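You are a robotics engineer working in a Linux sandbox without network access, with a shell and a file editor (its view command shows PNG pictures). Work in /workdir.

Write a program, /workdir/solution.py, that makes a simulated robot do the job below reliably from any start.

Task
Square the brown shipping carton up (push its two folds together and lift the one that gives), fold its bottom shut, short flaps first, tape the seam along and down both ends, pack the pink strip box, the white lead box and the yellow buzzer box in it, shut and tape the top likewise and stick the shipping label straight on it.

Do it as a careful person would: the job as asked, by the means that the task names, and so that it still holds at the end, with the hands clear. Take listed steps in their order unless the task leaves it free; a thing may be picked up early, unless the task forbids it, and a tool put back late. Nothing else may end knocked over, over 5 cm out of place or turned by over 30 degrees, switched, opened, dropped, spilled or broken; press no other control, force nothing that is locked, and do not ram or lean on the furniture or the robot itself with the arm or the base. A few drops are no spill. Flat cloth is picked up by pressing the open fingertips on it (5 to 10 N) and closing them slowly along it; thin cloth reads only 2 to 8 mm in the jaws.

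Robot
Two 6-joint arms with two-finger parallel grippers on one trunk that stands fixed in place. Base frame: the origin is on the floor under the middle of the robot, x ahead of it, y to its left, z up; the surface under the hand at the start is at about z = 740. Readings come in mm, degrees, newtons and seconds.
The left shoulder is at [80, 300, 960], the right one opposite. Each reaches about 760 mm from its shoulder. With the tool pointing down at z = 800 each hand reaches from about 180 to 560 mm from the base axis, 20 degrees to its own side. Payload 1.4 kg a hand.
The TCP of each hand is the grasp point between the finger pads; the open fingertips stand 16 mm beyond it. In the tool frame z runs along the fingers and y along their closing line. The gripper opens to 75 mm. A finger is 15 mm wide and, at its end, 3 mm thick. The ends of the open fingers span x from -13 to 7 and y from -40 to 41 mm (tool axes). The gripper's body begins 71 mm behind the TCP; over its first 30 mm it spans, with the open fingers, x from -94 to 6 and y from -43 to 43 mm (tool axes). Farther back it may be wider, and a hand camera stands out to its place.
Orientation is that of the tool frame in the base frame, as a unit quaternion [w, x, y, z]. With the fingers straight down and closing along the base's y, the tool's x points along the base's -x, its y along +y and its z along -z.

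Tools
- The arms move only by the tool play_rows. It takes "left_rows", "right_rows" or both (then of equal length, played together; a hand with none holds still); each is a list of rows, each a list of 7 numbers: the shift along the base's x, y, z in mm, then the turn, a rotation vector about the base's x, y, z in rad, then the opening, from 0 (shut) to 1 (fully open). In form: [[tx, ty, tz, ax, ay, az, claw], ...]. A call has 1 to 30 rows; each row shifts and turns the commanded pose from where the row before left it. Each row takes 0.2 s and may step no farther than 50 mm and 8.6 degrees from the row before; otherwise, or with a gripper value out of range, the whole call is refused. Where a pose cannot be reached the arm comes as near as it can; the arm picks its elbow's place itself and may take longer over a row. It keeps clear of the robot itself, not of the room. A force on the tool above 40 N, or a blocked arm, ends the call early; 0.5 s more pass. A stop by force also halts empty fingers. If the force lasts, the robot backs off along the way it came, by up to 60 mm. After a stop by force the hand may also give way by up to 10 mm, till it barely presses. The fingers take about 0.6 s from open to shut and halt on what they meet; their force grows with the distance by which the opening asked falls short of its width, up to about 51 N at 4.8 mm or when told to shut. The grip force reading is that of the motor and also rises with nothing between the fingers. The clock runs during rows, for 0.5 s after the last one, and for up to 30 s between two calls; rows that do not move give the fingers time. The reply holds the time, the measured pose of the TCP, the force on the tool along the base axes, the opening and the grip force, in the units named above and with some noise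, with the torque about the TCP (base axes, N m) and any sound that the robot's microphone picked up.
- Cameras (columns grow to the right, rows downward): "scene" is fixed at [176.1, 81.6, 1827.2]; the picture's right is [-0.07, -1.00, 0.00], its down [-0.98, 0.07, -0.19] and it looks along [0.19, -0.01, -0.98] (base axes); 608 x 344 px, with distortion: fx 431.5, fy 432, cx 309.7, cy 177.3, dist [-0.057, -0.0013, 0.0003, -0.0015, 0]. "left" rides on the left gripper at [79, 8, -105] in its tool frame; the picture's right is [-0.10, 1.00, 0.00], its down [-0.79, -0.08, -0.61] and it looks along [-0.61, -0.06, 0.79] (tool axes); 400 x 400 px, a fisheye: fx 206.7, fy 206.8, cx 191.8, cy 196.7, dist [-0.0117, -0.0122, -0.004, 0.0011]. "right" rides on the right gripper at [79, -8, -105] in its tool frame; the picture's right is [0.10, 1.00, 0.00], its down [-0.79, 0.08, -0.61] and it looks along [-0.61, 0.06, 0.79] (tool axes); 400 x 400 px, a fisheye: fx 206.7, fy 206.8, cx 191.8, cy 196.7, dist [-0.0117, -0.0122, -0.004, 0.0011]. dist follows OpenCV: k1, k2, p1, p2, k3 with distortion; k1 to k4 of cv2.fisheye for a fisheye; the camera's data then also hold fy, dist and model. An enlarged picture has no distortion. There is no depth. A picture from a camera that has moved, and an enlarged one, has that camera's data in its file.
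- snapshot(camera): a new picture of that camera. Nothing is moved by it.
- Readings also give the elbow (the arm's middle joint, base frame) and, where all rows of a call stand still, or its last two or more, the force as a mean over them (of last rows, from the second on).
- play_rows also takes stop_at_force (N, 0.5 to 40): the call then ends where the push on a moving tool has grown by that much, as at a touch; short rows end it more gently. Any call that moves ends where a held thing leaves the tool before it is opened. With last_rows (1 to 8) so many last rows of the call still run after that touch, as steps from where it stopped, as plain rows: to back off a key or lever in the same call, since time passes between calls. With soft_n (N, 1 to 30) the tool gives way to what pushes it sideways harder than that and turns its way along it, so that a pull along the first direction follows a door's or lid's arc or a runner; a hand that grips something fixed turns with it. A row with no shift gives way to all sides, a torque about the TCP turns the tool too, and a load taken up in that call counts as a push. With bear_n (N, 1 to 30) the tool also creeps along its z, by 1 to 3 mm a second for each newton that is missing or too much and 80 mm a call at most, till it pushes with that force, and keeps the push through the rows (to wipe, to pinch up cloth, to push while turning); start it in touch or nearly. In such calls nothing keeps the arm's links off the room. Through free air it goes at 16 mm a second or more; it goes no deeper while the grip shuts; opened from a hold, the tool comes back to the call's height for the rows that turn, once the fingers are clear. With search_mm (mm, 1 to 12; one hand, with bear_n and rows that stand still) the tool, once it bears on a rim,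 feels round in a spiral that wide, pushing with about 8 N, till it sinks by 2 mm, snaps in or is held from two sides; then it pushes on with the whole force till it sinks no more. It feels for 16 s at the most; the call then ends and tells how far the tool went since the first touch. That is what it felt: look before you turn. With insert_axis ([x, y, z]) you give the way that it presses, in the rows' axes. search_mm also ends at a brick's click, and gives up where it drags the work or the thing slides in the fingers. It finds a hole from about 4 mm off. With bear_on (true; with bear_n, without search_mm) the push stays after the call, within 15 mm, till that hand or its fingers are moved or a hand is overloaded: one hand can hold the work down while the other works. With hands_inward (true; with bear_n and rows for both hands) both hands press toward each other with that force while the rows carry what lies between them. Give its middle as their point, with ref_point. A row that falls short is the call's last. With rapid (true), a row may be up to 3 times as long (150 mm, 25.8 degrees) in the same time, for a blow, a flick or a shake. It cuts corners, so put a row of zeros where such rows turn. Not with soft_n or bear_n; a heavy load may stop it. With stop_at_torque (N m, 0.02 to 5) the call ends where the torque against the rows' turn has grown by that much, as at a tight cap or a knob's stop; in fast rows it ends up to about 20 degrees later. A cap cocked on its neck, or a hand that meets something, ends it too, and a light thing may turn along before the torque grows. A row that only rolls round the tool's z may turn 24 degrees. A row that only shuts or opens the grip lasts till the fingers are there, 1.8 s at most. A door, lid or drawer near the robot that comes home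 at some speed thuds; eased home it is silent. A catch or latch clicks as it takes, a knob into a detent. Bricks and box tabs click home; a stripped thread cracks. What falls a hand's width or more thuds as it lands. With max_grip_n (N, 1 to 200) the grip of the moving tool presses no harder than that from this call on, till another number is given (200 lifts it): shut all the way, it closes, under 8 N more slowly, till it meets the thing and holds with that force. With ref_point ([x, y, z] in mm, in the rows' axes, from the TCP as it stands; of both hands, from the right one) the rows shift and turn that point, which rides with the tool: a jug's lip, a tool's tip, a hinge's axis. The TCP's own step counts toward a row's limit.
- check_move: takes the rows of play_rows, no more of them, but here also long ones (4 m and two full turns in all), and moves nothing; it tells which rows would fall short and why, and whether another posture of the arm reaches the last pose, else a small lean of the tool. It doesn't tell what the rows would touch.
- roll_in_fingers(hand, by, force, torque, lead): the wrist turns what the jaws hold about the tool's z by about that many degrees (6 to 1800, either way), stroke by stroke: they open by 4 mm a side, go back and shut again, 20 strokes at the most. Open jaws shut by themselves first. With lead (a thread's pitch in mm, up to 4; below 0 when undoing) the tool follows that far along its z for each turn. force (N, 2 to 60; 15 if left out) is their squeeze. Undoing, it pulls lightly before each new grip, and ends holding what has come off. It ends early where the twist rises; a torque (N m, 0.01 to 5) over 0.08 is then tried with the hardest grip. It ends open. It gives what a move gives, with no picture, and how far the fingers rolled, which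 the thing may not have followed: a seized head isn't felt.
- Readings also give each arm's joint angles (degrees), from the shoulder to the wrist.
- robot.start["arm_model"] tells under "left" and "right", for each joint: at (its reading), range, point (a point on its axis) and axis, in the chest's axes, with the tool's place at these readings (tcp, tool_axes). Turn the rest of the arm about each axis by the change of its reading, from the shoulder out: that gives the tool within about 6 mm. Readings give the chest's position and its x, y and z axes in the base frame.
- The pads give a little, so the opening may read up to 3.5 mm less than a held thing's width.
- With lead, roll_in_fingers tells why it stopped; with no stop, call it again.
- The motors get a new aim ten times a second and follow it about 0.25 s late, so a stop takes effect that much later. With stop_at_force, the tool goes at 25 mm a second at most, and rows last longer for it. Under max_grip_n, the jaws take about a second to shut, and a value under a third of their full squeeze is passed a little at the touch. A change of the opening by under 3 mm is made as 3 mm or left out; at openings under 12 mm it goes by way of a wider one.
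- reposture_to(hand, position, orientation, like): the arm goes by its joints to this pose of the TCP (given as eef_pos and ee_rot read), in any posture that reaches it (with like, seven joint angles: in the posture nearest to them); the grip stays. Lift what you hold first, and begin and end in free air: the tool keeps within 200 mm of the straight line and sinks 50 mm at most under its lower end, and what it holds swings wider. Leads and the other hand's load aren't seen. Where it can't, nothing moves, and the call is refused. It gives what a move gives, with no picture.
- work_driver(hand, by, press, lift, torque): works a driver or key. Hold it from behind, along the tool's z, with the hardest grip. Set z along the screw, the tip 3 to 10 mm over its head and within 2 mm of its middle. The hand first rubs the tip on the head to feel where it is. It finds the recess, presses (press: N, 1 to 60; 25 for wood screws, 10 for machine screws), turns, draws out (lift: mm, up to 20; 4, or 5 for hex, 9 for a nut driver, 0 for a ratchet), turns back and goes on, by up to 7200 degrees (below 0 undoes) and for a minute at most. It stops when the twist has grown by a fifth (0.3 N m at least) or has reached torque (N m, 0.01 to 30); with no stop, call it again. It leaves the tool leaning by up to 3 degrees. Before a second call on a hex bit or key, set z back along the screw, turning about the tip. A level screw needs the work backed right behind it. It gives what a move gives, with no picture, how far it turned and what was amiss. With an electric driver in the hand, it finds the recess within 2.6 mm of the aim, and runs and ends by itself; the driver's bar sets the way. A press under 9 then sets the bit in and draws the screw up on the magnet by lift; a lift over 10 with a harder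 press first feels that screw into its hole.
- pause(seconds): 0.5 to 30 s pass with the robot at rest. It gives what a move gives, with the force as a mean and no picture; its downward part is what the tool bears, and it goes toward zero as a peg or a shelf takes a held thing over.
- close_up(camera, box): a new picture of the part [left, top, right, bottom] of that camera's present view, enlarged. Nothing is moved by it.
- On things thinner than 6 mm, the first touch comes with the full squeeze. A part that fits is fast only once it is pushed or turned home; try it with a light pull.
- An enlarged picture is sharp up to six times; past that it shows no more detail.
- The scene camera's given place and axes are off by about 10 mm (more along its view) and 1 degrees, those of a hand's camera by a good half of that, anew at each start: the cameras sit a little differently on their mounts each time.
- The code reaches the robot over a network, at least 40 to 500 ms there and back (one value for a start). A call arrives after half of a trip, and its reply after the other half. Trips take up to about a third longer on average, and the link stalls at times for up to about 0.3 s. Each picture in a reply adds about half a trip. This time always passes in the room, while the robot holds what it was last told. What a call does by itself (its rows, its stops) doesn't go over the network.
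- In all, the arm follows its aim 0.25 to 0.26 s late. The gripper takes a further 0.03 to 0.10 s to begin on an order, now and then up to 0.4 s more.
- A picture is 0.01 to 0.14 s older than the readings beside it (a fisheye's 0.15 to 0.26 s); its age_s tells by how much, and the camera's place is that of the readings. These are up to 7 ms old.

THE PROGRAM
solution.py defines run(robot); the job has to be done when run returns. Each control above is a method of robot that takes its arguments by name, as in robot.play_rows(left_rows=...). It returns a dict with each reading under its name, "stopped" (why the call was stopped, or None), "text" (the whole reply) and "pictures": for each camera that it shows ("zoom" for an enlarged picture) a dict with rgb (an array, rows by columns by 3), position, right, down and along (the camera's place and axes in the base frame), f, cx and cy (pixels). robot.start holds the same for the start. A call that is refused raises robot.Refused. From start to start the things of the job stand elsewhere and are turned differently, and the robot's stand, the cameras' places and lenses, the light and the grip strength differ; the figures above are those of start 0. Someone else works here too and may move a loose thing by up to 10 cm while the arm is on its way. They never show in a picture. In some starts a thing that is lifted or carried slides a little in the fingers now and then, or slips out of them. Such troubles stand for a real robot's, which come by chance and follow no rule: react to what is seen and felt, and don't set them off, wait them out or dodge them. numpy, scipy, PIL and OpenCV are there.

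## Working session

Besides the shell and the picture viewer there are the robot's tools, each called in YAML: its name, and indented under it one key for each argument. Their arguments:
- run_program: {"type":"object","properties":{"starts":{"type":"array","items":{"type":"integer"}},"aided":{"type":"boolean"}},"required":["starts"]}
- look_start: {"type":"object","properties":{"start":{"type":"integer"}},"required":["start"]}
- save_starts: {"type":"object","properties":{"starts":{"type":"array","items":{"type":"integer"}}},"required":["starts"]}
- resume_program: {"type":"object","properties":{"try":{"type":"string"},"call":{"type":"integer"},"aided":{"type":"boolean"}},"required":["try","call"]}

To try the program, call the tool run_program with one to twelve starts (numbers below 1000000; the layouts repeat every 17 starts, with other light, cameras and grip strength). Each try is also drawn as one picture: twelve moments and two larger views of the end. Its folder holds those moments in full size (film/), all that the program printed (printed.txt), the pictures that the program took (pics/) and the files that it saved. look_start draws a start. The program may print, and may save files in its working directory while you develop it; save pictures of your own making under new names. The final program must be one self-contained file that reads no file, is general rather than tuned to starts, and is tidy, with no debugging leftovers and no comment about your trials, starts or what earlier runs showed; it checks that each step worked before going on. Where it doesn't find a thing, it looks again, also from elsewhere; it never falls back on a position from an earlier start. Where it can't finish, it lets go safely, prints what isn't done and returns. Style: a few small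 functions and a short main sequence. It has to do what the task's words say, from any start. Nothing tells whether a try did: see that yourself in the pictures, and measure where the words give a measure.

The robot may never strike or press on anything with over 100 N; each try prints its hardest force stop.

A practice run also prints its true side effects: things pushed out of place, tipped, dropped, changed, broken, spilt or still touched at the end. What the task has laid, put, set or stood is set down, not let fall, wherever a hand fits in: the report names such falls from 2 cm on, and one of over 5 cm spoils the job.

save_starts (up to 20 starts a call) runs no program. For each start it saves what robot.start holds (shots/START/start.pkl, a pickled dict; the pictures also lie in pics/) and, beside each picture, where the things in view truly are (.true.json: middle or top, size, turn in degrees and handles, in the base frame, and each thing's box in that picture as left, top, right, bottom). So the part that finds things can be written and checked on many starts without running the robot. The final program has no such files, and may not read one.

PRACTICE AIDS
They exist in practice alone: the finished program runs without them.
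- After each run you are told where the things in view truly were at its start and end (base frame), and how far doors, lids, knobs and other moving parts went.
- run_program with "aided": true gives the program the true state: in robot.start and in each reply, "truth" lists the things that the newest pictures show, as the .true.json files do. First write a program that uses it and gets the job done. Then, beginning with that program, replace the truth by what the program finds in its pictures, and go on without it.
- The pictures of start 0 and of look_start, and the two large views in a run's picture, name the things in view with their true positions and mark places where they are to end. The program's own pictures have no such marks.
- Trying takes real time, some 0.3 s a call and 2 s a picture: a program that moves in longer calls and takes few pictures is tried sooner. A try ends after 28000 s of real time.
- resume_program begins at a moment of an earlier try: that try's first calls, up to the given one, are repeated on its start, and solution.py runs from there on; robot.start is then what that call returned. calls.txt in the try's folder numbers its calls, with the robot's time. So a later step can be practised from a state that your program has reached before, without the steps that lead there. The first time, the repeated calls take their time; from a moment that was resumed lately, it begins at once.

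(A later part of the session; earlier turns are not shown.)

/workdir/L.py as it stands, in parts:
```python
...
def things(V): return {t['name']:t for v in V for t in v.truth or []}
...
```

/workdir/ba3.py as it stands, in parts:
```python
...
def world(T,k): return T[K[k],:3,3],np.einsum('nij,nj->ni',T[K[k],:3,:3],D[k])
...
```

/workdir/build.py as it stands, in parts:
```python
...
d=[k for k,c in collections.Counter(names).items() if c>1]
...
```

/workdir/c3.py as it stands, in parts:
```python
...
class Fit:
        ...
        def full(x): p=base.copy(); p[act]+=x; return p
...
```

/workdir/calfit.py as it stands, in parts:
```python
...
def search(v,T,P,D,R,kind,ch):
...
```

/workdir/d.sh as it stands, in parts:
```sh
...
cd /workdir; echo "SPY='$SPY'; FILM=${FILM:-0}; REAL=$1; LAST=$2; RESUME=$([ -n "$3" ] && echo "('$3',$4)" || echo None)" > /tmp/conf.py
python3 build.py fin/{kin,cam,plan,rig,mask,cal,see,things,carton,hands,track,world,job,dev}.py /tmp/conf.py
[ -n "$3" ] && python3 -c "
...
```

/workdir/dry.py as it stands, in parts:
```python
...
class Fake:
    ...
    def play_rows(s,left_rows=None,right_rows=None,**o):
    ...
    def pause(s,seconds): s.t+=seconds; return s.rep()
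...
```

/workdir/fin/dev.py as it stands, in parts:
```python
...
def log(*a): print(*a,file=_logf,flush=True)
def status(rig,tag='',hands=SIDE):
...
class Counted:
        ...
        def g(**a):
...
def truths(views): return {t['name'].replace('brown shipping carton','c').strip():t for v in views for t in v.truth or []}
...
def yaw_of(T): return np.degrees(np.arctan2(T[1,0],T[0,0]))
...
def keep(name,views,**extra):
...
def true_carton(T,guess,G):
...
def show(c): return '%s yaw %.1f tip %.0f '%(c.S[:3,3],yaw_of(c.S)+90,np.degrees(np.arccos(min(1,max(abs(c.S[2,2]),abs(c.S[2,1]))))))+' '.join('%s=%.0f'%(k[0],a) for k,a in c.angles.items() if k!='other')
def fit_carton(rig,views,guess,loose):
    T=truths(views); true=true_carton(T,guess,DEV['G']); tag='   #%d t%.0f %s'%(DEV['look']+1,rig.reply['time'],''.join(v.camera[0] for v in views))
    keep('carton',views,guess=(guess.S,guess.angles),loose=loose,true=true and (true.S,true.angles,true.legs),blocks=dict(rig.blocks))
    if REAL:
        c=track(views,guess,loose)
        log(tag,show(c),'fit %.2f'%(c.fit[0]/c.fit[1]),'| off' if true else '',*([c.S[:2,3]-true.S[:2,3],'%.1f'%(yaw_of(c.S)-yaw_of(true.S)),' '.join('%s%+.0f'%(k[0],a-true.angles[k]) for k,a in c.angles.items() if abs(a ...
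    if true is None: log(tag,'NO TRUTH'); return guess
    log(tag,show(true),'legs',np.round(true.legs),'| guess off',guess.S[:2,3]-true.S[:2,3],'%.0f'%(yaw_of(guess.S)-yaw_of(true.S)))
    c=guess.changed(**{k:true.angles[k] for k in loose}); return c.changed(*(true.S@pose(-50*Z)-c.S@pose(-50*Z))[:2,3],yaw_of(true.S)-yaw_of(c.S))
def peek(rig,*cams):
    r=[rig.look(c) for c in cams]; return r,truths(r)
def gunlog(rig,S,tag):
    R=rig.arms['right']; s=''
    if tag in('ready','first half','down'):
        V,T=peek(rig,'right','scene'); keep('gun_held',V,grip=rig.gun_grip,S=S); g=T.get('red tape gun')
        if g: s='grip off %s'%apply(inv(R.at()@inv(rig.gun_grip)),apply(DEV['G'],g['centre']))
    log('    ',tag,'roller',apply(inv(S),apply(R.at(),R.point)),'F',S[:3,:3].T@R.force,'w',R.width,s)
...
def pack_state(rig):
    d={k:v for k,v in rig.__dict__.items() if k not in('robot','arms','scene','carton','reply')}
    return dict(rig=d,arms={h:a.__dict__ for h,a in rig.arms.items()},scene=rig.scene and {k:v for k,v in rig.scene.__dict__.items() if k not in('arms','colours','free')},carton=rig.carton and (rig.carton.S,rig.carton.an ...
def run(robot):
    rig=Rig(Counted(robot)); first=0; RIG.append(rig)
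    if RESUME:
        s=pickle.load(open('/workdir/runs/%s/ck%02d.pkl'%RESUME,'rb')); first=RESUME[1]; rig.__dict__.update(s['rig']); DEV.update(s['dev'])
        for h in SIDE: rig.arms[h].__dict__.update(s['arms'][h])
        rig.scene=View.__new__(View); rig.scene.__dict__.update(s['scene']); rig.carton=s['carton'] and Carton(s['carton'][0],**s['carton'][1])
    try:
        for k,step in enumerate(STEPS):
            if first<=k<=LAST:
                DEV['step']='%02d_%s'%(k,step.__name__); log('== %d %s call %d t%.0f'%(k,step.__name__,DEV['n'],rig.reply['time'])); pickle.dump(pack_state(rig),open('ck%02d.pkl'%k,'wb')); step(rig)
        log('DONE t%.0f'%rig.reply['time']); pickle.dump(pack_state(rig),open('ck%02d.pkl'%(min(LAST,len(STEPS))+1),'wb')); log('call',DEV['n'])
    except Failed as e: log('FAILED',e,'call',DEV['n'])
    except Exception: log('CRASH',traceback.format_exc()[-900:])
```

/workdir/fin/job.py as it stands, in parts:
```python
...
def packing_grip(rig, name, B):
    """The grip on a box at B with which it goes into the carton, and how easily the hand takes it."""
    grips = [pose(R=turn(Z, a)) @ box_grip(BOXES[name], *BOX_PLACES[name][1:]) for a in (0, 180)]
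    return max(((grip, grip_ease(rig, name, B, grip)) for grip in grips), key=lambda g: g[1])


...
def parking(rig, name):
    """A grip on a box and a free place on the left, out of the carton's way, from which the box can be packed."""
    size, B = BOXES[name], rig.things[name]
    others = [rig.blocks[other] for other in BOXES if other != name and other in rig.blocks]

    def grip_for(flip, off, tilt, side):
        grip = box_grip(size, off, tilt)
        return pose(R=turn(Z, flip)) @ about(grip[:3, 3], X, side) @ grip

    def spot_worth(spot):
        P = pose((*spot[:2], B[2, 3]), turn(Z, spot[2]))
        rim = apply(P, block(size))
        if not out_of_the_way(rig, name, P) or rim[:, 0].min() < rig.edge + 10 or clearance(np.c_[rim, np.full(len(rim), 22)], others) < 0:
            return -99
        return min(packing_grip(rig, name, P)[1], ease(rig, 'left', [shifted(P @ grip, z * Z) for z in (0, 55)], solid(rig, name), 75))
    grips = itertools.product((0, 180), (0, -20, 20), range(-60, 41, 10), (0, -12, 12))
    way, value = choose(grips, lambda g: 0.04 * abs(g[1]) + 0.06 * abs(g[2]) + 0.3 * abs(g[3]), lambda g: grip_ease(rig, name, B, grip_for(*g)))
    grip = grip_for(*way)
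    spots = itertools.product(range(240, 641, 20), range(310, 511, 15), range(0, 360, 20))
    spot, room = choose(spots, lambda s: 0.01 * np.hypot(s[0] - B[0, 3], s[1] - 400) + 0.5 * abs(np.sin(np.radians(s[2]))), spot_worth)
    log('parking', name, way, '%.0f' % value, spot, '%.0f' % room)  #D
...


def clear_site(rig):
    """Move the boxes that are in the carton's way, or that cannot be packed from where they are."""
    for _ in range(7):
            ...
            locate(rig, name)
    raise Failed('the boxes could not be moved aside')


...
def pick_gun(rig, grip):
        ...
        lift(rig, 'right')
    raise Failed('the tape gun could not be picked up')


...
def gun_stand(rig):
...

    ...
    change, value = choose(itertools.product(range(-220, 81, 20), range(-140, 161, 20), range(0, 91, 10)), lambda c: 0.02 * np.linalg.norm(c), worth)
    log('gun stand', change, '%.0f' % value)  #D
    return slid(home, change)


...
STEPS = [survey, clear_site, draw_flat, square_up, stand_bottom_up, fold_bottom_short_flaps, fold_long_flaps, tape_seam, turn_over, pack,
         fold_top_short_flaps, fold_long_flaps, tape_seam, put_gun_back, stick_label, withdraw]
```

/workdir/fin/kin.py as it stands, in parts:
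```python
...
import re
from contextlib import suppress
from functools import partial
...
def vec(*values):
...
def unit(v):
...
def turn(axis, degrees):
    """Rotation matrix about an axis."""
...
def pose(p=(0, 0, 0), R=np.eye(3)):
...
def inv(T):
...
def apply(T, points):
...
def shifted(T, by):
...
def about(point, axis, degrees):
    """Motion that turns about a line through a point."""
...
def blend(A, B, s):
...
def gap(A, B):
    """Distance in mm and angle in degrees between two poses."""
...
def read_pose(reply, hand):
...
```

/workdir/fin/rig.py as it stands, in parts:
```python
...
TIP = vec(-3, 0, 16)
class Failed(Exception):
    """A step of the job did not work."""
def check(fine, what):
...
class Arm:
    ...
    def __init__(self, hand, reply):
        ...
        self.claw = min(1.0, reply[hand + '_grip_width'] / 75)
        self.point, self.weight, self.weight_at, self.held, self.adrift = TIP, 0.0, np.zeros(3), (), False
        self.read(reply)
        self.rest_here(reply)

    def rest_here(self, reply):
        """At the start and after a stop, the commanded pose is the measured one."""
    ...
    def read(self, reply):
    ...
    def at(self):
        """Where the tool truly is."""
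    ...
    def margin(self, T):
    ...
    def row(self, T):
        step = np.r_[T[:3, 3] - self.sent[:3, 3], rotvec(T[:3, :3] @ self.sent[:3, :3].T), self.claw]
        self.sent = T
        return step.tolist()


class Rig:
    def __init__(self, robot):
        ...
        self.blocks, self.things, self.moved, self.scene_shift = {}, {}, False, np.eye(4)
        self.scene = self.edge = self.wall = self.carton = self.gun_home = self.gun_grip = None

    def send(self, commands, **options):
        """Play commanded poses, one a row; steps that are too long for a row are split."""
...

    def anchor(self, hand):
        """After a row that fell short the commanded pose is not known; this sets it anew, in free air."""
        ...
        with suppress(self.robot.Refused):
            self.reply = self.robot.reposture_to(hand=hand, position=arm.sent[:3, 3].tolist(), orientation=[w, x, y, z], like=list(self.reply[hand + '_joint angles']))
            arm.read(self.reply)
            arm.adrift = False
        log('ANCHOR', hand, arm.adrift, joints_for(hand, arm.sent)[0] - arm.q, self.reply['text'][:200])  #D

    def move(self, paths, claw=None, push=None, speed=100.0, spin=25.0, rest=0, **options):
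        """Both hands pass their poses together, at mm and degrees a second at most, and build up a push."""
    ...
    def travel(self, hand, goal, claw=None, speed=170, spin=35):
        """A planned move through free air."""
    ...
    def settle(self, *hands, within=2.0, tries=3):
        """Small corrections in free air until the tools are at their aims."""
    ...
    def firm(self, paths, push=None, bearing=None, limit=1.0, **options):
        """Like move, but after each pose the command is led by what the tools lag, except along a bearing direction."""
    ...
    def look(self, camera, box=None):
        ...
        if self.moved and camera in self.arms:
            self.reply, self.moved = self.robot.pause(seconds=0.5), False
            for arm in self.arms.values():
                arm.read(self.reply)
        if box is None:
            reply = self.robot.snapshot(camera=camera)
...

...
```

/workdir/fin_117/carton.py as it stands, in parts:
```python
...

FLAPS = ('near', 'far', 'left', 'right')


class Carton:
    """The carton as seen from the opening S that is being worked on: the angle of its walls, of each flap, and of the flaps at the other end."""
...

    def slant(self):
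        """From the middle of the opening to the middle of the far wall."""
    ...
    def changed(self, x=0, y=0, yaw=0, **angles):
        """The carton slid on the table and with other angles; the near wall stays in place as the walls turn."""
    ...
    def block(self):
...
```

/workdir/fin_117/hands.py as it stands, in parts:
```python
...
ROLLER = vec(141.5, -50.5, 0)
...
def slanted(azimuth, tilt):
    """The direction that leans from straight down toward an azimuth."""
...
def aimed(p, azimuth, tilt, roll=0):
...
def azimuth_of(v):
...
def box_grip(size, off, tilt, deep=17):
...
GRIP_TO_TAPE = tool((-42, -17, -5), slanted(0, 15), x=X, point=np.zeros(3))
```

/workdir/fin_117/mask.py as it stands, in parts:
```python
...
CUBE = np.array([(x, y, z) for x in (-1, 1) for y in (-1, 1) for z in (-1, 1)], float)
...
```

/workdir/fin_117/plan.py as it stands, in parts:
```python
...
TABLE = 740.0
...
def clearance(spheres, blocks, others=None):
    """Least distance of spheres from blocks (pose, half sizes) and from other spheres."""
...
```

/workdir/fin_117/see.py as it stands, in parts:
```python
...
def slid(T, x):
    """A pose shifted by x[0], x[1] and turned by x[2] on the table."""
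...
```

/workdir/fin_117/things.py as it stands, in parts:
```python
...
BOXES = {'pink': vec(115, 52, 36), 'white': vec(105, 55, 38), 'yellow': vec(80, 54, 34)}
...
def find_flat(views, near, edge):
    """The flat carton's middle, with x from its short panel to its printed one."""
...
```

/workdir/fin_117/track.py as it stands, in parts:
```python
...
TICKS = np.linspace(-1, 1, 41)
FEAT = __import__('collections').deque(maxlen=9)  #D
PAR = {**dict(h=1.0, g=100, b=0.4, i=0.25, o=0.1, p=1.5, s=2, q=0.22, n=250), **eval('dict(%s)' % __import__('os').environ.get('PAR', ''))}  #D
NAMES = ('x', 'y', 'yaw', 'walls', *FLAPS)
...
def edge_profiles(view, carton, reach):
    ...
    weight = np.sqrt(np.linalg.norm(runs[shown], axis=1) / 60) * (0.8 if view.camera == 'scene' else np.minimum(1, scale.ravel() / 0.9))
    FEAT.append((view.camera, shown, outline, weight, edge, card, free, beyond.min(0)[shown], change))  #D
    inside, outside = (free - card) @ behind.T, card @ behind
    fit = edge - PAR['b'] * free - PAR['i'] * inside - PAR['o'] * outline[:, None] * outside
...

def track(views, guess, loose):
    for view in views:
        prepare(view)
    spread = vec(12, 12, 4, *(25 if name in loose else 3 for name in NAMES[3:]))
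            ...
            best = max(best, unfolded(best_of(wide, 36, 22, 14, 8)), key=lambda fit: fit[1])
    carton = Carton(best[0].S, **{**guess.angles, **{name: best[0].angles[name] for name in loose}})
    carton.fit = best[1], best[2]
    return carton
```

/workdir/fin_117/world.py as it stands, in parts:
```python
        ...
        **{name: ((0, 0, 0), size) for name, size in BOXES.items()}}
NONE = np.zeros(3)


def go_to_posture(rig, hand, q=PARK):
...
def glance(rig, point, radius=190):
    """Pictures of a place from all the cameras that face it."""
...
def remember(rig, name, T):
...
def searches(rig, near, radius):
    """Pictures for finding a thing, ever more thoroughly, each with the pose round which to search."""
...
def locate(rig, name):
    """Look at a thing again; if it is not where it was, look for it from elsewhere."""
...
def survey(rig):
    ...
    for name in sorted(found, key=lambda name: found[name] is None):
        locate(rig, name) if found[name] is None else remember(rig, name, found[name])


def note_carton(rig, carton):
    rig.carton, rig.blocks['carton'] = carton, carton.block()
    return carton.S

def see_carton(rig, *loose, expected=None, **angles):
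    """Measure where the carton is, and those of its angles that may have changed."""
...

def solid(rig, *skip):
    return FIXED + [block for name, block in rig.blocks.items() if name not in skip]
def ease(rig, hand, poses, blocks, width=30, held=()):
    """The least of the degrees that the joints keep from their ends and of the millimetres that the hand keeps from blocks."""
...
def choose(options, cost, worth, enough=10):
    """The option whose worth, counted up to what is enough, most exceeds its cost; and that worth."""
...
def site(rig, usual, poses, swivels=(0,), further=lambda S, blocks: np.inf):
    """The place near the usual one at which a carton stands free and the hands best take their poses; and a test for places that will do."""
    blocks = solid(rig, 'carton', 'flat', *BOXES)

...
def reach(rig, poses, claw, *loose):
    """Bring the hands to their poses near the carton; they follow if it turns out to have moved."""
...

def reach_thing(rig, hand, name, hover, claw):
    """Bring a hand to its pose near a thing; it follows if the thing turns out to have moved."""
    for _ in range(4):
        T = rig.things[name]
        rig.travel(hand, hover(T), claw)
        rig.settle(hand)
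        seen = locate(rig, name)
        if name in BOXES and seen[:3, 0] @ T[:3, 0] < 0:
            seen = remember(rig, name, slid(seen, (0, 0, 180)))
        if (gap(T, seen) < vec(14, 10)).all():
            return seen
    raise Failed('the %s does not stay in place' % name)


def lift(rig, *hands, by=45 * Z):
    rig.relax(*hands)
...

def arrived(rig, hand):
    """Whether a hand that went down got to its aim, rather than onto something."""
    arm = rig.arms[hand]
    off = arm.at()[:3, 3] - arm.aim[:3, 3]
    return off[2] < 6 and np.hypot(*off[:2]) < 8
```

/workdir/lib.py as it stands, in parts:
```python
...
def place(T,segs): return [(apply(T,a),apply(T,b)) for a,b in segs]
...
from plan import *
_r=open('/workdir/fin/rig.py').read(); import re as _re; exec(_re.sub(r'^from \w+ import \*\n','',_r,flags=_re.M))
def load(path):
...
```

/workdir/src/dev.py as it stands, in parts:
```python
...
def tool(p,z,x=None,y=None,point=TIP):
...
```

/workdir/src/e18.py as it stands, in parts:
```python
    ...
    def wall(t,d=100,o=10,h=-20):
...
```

```bash
cd /workdir; python3 - <<'E'
p='fin/rig.py'; s=open(p).read()
s=s.replace("""        self.point, self.weight, self.weight_at, self.held, self.adrift = TIP, 0.0, np.zeros(3), (), False
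        self.read(reply)
        self.rest_here(reply)
""","""        self.least_width, self.adrift = 0.0, False
        self.carry(None)
        self.read(reply)
        self.rest_here(reply)

    def carry(self, name, grip=np.eye(4), spheres=(), weight=0.0, middle=(0, 0, 0), point=None):
        \"\"\"Note what the hand holds with this grip: spheres round it, its weight, its middle and its working point.\"\"\"
        back = inv(grip)
        self.load, self.hold, self.held = name, grip, [(*apply(back, sphere[:3]), sphere[3]) for sphere in spheres]
        self.weight, self.weight_at, self.point = weight, apply(back, middle), TIP if point is None else apply(back, point)
""")
s=s.replace("""        self.sent = T
        return step.tolist()
""","""        self.sent, self.least_width = T, 0.0 if self.claw else self.least_width
        return step.tolist()
""")
s=s.replace("self.scene = self.edge = self.wall = self.carton = self.gun_home = self.gun_grip = None","self.scene = self.edge = self.wall = self.carton = self.last_seen = self.gun_home = None")
i=s.index("    def send("); j=s.index("    def anchor(")
s=s[:i]+'''    def take(self, reply):
        self.reply = reply
        for arm in self.arms.values():
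            arm.read(reply)

    def send(self, commands, **options):
        """Play commanded poses, one a row; steps that are too long for a row are split. Tells whether nothing stopped them."""
        fine = {h: [self.arms[h].sent] for h in commands}
        for goals in zip(*commands.values()):
            starts = [poses[-1] for poses in fine.values()]
            parts = int(max(max(gap(a, b) / vec(48, 8.3)) for a, b in zip(starts, goals))) + 1
            for poses, a, b in zip(fine.values(), starts, goals):
                poses += [blend(a, b, (k + 1) / parts) for k in range(parts)]
        for i in range(1, len(poses), 30):
            self.take(self.robot.play_rows(**{h + '_rows': [self.arms[h].row(T) for T in fine[h][i:i + 30]] for h in fine}, **options))
            stop, self.moved = self.reply['stopped'] or '', True
            short = re.findall(r'(left|right) hand out of reach.*?row (\\d+).*?short by ([\\d.]+)', self.reply['text'])
            slipped = [h for h, arm in self.arms.items() if arm.width < arm.least_width]
            log('STOP', stop, short, slipped) if stop or short or slipped else 0  #D
            if 'left the tool' in stop and not slipped:
                row = min(i + int(re.search(r'row (\\d+)', stop)[1]), len(poses) - 1)
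                rest = {h: fine[h][row:] if h in fine else [arm.sent] * (len(poses) - row) for h, arm in self.arms.items()}
                for h, arm in self.arms.items():
                    arm.sent = read_pose(self.reply, h)
                return self.send(rest, **options)
            for arm in self.arms.values() if stop else ():
                arm.rest_here(self.reply)
            check(not slipped, 'something slipped out of the fingers')
            if stop:
                return False
            if short:
                row = i + int(short[0][1])
                for h in fine:
                    self.arms[h].sent = fine[h][row - 1]
                for h, _, missing in short:
                    before, aim = fine[h][row - 2:row]
                    self.arms[h].sent, self.arms[h].adrift = blend(aim, before, min(1, float(missing) / max(1, gap(aim, before)[0]))), True
                return row < len(poses) and self.send({h: fine[h][row:] for h in fine}, **options)
        return True

'''+s[j:]
s=s.replace("""            self.reply = self.robot.reposture_to(hand=hand, position=arm.sent[:3, 3].tolist(), orientation=[w, x, y, z], like=list(self.reply[hand + '_joint angles']))
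            arm.read(self.reply)
""","""            self.take(self.robot.reposture_to(hand=hand, position=arm.sent[:3, 3].tolist(), orientation=[w, x, y, z], like=list(self.reply[hand + '_joint angles'])))
""")
s=s.replace("""            self.reply, self.moved = self.robot.pause(seconds=0.5), False
            for arm in self.arms.values():
                arm.read(self.reply)
""","""            self.take(self.robot.pause(seconds=0.5))
            self.moved = False
""")
open(p,'w').write(s)

p='fin/track.py'; s=open(p).read()
s=s.replace("""    carton = Carton(best[0].S, **{**guess.angles, **{name: best[0].angles[name] for name in loose}})
    carton.fit = best[1], best[2]
    return carton""","""    return Carton(best[0].S, **{**guess.angles, **{name: best[0].angles[name] for name in loose}}), best[1] / max(best[2], 1)""")
s=s.replace("def track(views, guess, loose):\n","def track(views, guess, loose):\n    \"\"\"The carton near a guess that fits the pictures best, with the angles that are loose; and how well it fits.\"\"\"\n")
s=s.replace("FEAT = __import__('collections').deque(maxlen=9)  #D\n","").replace("    FEAT.append((view.camera, shown, outline, weight, edge, card, free, beyond.min(0)[shown], change))  #D\n","")
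import re
s=re.sub(r"PAR = .*\n","",s)
for k,v in dict(h='1.0',g='100',b='0.4',i='0.25',o='0.1',p='1.5',s='2',n='250').items(): s=s.replace("PAR['%s']"%k,v)
open(p,'w').write(s)

p='fin/carton.py'; s=open(p).read()
s=s.replace("""FLAPS = ('near', 'far', 'left', 'right')
""","""FLAPS = ('near', 'far', 'left', 'right')
FLAT_OPENING = pose((-2, -50.5, 0), turn(X, 90))
""")
s=s.replace("""    def slant(self):""","""    def lies(self):
        return abs(self.S[2, 2]) < 0.5

    def slant(self):""")
s+='''

def flat_carton(middle):
    """The flat carton whose outline has this middle."""
    return Carton(pose((*middle[:2, 3], TABLE + 6.6), middle[:3, :3]) @ FLAT_OPENING, walls=2)


def flat_middle(carton):
    """The middle of a lying carton's outline once it is pressed flat."""
    return carton.changed(walls=2).S @ inv(FLAT_OPENING)


def under(carton):
    """The frame on the table under the middle of a lying carton's lower wall."""
    return carton.S @ pose(-carton.slant() - (0, 2, 50.5), turn(X, -90))


def far_wall_frame(carton):
    """The opening as it will be when the walls are square and the far wall has stayed in place."""
    return carton.S @ pose(carton.slant() - 77 * Y)


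def by_far_wall(S, **angles):
    """The carton whose far wall stands as that of a square carton at S does."""
    return Carton(S @ pose(77 * Y - Carton(S, **angles).slant()), **angles)
'''
open(p,'w').write(s)

p='fin/world.py'; s=open(p).read()
s=s.replace("NONE = np.zeros(3)\n","NONE = np.zeros(3)\nFAIR_FIT = 0.06\n")
s=s.replace("""        locate(rig, name) if found[name] is None else remember(rig, name, found[name])
""","""        locate(rig, name) if found[name] is None else remember(rig, name, found[name])
    rig.last_seen = flat_carton(rig.things.pop('flat'))
    note_carton(rig, rig.last_seen)
    del rig.blocks['flat']
""")
i=s.index("def see_carton("); j=s.index("def solid(")
s=s[:i]+'''def see_carton(rig, *loose, **angles):
    """Measure where the carton is, and those of its angles that may have changed."""
    guess = rig.carton.changed(**angles)
    note_carton(rig, guess)
    views = glance(rig, guess.block()[0][:3, 3])
    carton, fit = track(views, guess, loose)
    tracked(rig, views, guess, loose, carton, fit)  #D
    check(fit > FAIR_FIT, 'the carton is not as it should be')
    rig.last_seen = carton
    return note_carton(rig, carton)


def find_carton(rig):
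    """Search for the carton, which may be as it was last seen, as it was meant to be, or flat."""
    for views, near in searches(rig, rig.carton.block()[0], 260):
        flat = find_flat(views, None, rig.edge) if near is None and rig.last_seen.lies() else None
        guesses = [rig.carton, rig.last_seen] if flat is None else [flat_carton(flat)]
        loose = [('walls',) if guess.lies() else FLAPS + ('walls',) * (guess.angles['other'] == 0) for guess in guesses]
        carton, fit = max((track(views, *way) for way in zip(guesses, loose)), key=lambda found: found[1])
        tracked(rig, views, guesses[0], loose[0], carton, fit)  #D
        if fit > 2 * FAIR_FIT:
            rig.last_seen = carton
            return note_carton(rig, carton)
    raise Failed('cannot find the carton')


'''+s[j:]
s=s.replace("blocks = solid(rig, 'carton', 'flat', *BOXES)","blocks = solid(rig, 'carton', *BOXES)")
i=s.index("def reach_thing("); j=s.index("def lift(")
s=s[:i]+'''def reach_thing(rig, hand, name, hover, claw):
    """Bring a hand to its pose near a thing and look again; gives the thing's pose, or None if it has moved."""
    T = rig.things[name]
    rig.travel(hand, T @ hover, claw)
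    rig.settle(hand)
    seen = locate(rig, name)
    if name in BOXES and seen[:3, 0] @ T[:3, 0] < 0:
        seen = remember(rig, name, slid(seen, (0, 0, 180)))
    return seen if (gap(T, seen) < vec(14, 10)).all() else None


'''+s[j:]
i=s.index("def arrived(")
s=s[:i]+'''def arrived(rig, hand):
    """Whether a hand that went down got to its aim, rather than onto something."""
    arm = rig.arms[hand]
    off = arm.at()[:3, 3] - arm.aim[:3, 3]
    log('    arrived', off)  #D
    return off[2] < 7 and np.hypot(*off[:2]) < 9
'''
open(p,'w').write(s)

p='fin/dev.py'; s=open(p).read()
i=s.index("def fit_carton("); j=s.index("def peek(")
s=s[:i]+'''def tracked(rig,views,guess,loose,c,fit):
    T=truths(views); true=true_carton(T,c,DEV['G']); tag='   #%d t%.0f %s'%(DEV['look']+1,rig.reply['time'],''.join(v.camera[0] for v in views))
    keep('carton',views,guess=(guess.S,guess.angles),loose=loose,true=true and (true.S,true.angles,true.legs),blocks=dict(rig.blocks),found=(c.S,c.angles))
    log(tag,show(c),'fit %.2f'%fit,'| off' if true else '',*([c.S[:2,3]-true.S[:2,3],'%.1f'%(yaw_of(c.S)-yaw_of(true.S)),' '.join('%s%+.0f'%(k[0],a-true.angles[k]) for k,a in c.angles.items() if abs(a-true.angles[k])>4),'tip %s'%show(true).split('tip ')[1].split()[0]] if true else []))
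'''+s[j:]
s=s.replace("grip=rig.gun_grip,S=S","grip=R.hold,S=S").replace("inv(rig.gun_grip)","inv(R.hold)")
s=s.replace("if k not in('robot','arms','scene','carton','reply')}","if k not in('robot','arms','scene','carton','reply','last_seen')}")
s=s.replace("rig.carton=s['carton'] and Carton(s['carton'][0],**s['carton'][1])","rig.last_seen=rig.carton=s['carton'] and Carton(s['carton'][0],**s['carton'][1])")
s=s.replace("for k,step in enumerate(STEPS):","for k,(step,_) in enumerate(STEPS):").replace("'wb')); step(rig)","'wb')); attempt(rig,step)")
s=s.replace("def run(robot):","def run_dev(robot):")+"run=run_dev\n"
open(p,'w').write(s)
E
cat > fin/handle.py <<'E'
from world import *

GUN_BALLS = vec((-135, -17, 0, 22), (-95, -17, 0, 22), (-50, -17, 0, 25), (36, 8, 0, 58), (100, -30, 0, 30), (138, -48, 0, 28))
BOX_PLACES = {'white': ((-52, 14), 34, 10), 'yellow': ((61, 14), -26, -18), 'pink': ((0, -12), 0, -2)}
Handling = namedtuple('Handling', 'hand width claw squeeze hover height load')
HANDLING = {'gun': Handling('right', 22, 0.75, 200, 80, 30, (GUN_BALLS, 4.7, (20, -5, 0), ROLLER)),
            **{name: Handling('left', size[1] - 1, 1, 25, 60, 52, ([(x * (size[0] / 2 - 25), 0, 0, 30) for x in (-1, 0, 1)], 1.5)) for name, size in BOXES.items()}}


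def grip_ease(rig, name, T, grip, *ignored):
    """How easily the hand takes a thing at T with this grip."""
    how = HANDLING[name]
    return ease(rig, how.hand, [shifted(T @ grip, z * Z) for z in (0, how.hover)], solid(rig, name, *ignored), 75 * how.claw)


def pick(rig, name, grip):
    """Lift a thing off the table; tells whether the hand has it."""
    how = HANDLING[name]
    arm, T = rig.arms[how.hand], reach_thing(rig, how.hand, name, shifted(grip, how.hover * Z), how.claw)
    if T is None:
        return False
    for height in (30, 0):
        rig.move({how.hand: shifted(T @ grip, height * Z)}, speed=60)
        rig.settle(how.hand)
    if arrived(rig, how.hand):
        rig.grip({how.hand: 0}, max_grip_n=how.squeeze)
    status(rig, 'grip', [how.hand])  #D
    if abs(arm.width - how.width) > 5:
        rig.grip({how.hand: how.claw}, max_grip_n=200)
        lift(rig, how.hand, by=how.hover * Z)
        return False
    arm.carry(name, grip, *how.load)
    arm.least_width = how.width - 12
    del rig.blocks[name]
    lift(rig, how.hand, by=how.height * Z)
    return True


def release(rig, name):
    """Take the weight off the hand and open it just enough."""
    how = HANDLING[name]
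    arm = rig.arms[how.hand]
    arm.carry(None)
    rig.move({how.hand: shifted(arm.at(), Z)})
    rig.grip({how.hand: how.claw if name == 'gun' else (how.width + 14) / 75}, max_grip_n=200)


def put(rig, name, T):
    """Set a held thing down on the table."""
    how = HANDLING[name]
    goal = T @ rig.arms[how.hand].hold
    rig.travel(how.hand, shifted(goal, how.height * Z), speed=120)
    rig.move({how.hand: shifted(goal, 15 * Z)}, speed=70)
    rig.settle(how.hand)
    rig.move({how.hand: shifted(goal, -4 * Z)}, speed=30)
    release(rig, name)
    remember(rig, name, T)
    lift(rig, how.hand, by=how.hover * Z)
    locate(rig, name)


def let_go(rig):
    """Put back what the hands carry, open them and draw them back; gives the names of things that they have lost."""
    lost = []
    for hand, arm in rig.arms.items():
        if arm.load in HANDLING and arm.width < arm.least_width:
            lost.append(arm.load)
            T = arm.at() @ inv(arm.hold)
            remember(rig, arm.load, pose((*T[:2, 3], rig.things[arm.load][2, 3]), turn(Z, azimuth_of(T[:3, 0]))))
            arm.carry(None)
        arm.least_width, arm.trim = 0.0, np.zeros(6)
    for hand, arm in sorted(rig.arms.items(), key=lambda item: item[1].load is not None):
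        with suppress(Failed):
            rig.move({hand: arm.at()}, {hand: arm.claw if arm.load else max(arm.claw, 0.25)}, {hand: NONE}, rest=2, max_grip_n=200 if not arm.load else HANDLING.get(arm.load, HANDLING['gun']).squeeze)
            lift(rig, hand, by=40 * Z - 50 * arm.aim[:3, 2])
        with suppress(Failed):
            if arm.load in HANDLING:
                put(rig, arm.load, rig.things[arm.load])
            if arm.load is None:
                arm.point = TIP
                go_to_posture(rig, hand)
    return lost


def packing_grip(rig, name, B):
    """The grip on a box at B with which it goes into the carton, and how easily the hand takes it."""
    grips = [pose(R=turn(Z, a)) @ box_grip(BOXES[name], *BOX_PLACES[name][1:]) for a in (0, 180)]
    return max(((grip, grip_ease(rig, name, B, grip)) for grip in grips), key=lambda g: g[1])


def out_of_the_way(name, B):
    corners = apply(B, CUBE * BOXES[name] / 2)
    return corners[:, 1].min() > 280 or corners[:, 0].min() > 570 and corners[:, 1].min() > 100


def parking(rig, name):
    """A grip on a box and a free place on the left, out of the carton's way, from which the box can be packed."""
    size, B = BOXES[name], rig.things[name]
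    others = [rig.blocks[other] for other in (*BOXES, 'carton') if other != name and other in rig.blocks]

    def grip_for(flip, off, tilt, side):
        grip = box_grip(size, off, tilt)
        return pose(R=turn(Z, flip)) @ about(grip[:3, 3], X, side) @ grip

    def spot_worth(spot):
        P = pose((*spot[:2], B[2, 3]), turn(Z, spot[2]))
        rim = apply(P, block(size))
        if not out_of_the_way(name, P) or rim[:, 0].min() < rig.edge + 10 or clearance(np.c_[rim, np.full(len(rim), 22)], others) < 0:
            return -99
        return min(packing_grip(rig, name, P)[1], grip_ease(rig, name, P, grip))
    grips = itertools.product((0, 180), (0, -20, 20), range(-60, 41, 10), (0, -12, 12))
    way, value = choose(grips, lambda g: 0.04 * abs(g[1]) + 0.06 * abs(g[2]) + 0.3 * abs(g[3]), lambda g: grip_ease(rig, name, B, grip_for(*g)))
    log('parking', name, way, '%.0f' % value)  #D
    if value > 0:
        grip = grip_for(*way)
        spots = itertools.product(range(240, 641, 20), range(310, 511, 15), range(0, 360, 20))
        spot, room = choose(spots, lambda s: 0.01 * np.hypot(s[0] - B[0, 3], s[1] - 400) + 0.5 * abs(np.sin(np.radians(s[2]))), spot_worth)
        log('     to', spot, '%.0f' % room)  #D
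        if room > 0:
            return grip, pose((*spot[:2], B[2, 3]), turn(Z, spot[2]))


def drag_box(rig, name):
    """Press on a box that the jaws cannot get round and draw it toward the open table."""
    size, B = BOXES[name], rig.things[name]
    by = 75 * unit(vec(430, 300, B[2, 3]) - B[:3, 3])

    def press(way):
        return aimed(apply(B, (size / 2 - (14, 12, 0)) * (*way[:2], 1)), *way[2:])
    ways = itertools.product((0, -1, 1), (0, -1, 1), range(0, 360, 45), (10, 30, 50), (0, -60, 60))
    way, value = choose(ways, lambda w: abs(w[0]) + abs(w[1]) + 0.05 * w[3], lambda w: ease(rig, 'left', [shifted(press(w), b) for b in (45 * Z, 8 * Z, by + 8 * Z)], solid(rig, name), 0))
    log('drag', name, way, '%.0f' % value)  #D
    check(value > -4, 'the %s box is out of reach' % name)
    rig.travel('left', shifted(press(way), 45 * Z), 0)
    rig.move({'left': shifted(press(way), 10 * Z)})
    rig.settle('left')
    rig.move({'left': press(way)}, push={'left': -4 * Z}, speed=15)
    rig.firm({'left': [shifted(press(way), s * by) for s in (0.3, 0.6, 1)]}, {'left': 2 * unit(by) - 4 * Z}, {'left': Z}, speed=50)
    lift(rig, 'left', by=70 * Z)
    remember(rig, name, shifted(B, by))
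    for other in BOXES.keys() & rig.things.keys():
        locate(rig, other)


def clear_site(rig):
    """Move the boxes that are in the carton's way, or that cannot be packed from where they are."""
    for _ in range(12):
        awkward = [name for name, B in rig.things.items() if name in BOXES and (not out_of_the_way(name, B) or packing_grip(rig, name, B)[1] < 3)]
        if not awkward:
            return
        plans = ((name, parking(rig, name)) for name in sorted(awkward, key=lambda name: -rig.things[name][1, 3]))
        name, plan = next(((name, plan) for name, plan in plans if plan), (awkward[0], None))
        if plan is None:
            drag_box(rig, name)
        elif pick(rig, name, plan[0]):
            put(rig, name, plan[1])
    raise Failed('the boxes could not be moved aside')


def gun_bulk(G):
    return np.c_[apply(G, GUN_BALLS[:, :3]), GUN_BALLS[:, 3]]


def turning_grip(rig, *places):
    """The grip by which the gun is best moved between these places."""
    grips = {tilt: tool((-58, -17, -6), slanted(0, tilt), x=-X, point=NONE) for tilt in range(25, 51, 5)}
    return grips[choose(grips, lambda tilt: 0.1 * tilt, lambda tilt: min(rig.arms['right'].margin(shifted(G @ grips[tilt], z * Z)) for G in places for z in (0, 80)))[0]]


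def shift_gun(rig, goal, grip):
    """Set the gun, which lies on its side, down elsewhere."""
    if pick(rig, 'gun', grip):
        G = rig.things['gun']
        rig.gun_home = G if rig.gun_home is None else rig.gun_home
        rig.move({'right': [shifted(blend(G, goal, s) @ grip, 30 * Z) for s in (0.25, 0.5, 0.75, 1)]})
        put(rig, 'gun', goal)


def gun_stand(rig, turning):
    """A place near the gun from which the hand can take it the way that taping needs; None if its present place will do."""
    home, blocks = rig.things['gun'], solid(rig, 'gun', 'carton')

    def worth(change, grips=(turning, GRIP_TO_TAPE)):
        G = slid(home, change)
        parts = gun_bulk(G)
        fits = min(-315 - (parts[:, 1] + parts[:, 3]).max(), parts[3, 0] - rig.edge - 70, parts[2, 0] - rig.edge, parts[:, 1].min() - rig.wall + 1270) + 10
        fits = min(fits, clearance(parts, blocks[1:]) - 5, *(clearance(gun_bulk(blend(home, G, s)), blocks[1:]) - min(5, clearance(gun_bulk(home), blocks[1:])) + 10 for s in (0.2, 0.4, 0.7)))
        return fits if fits < 0 else min(fits, *(grip_ease(rig, 'gun', G, grip, 'carton') for grip in grips))
    here = worth((0, 0, 0), [GRIP_TO_TAPE])
    if here < 1:
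        change, value = choose(itertools.product(range(-220, 81, 20), range(-140, 161, 20), range(-20, 91, 10)), lambda c: 0.02 * np.linalg.norm(c), worth)
        log('gun stand', change, '%.0f -> %.0f' % (here, value))  #D
        return slid(home, change) if value > here + 8 else None


def take_gun(rig):
    """Pick the gun up the way that taping needs, after turning it on the table if need be."""
    for _ in range(7):
        turning = turning_grip(rig, rig.things['gun'])
        stand = gun_stand(rig, turning)
        if stand is not None:
            shift_gun(rig, stand, turning)
        elif pick(rig, 'gun', GRIP_TO_TAPE):
            rig.gun_home = rig.things['gun'] if rig.gun_home is None else rig.gun_home
            return
    raise Failed('the tape gun could not be picked up')


def put_gun_back(rig):
    for _ in range(5):
        if rig.gun_home is None or (gap(rig.things['gun'], rig.gun_home) < vec(20, 10)).all():
            return
        shift_gun(rig, rig.gun_home, turning_grip(rig, rig.gun_home, rig.things['gun']))
    raise Failed('the tape gun is not back in its place')
E
sed -i 's/^from contextlib import suppress/from collections import namedtuple\nfrom contextlib import suppress/' fin/kin.py
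sed -i 's/hands,track,world,job,dev/hands,track,world,handle,job,dev/' d.sh
```

```text
(no output)
```

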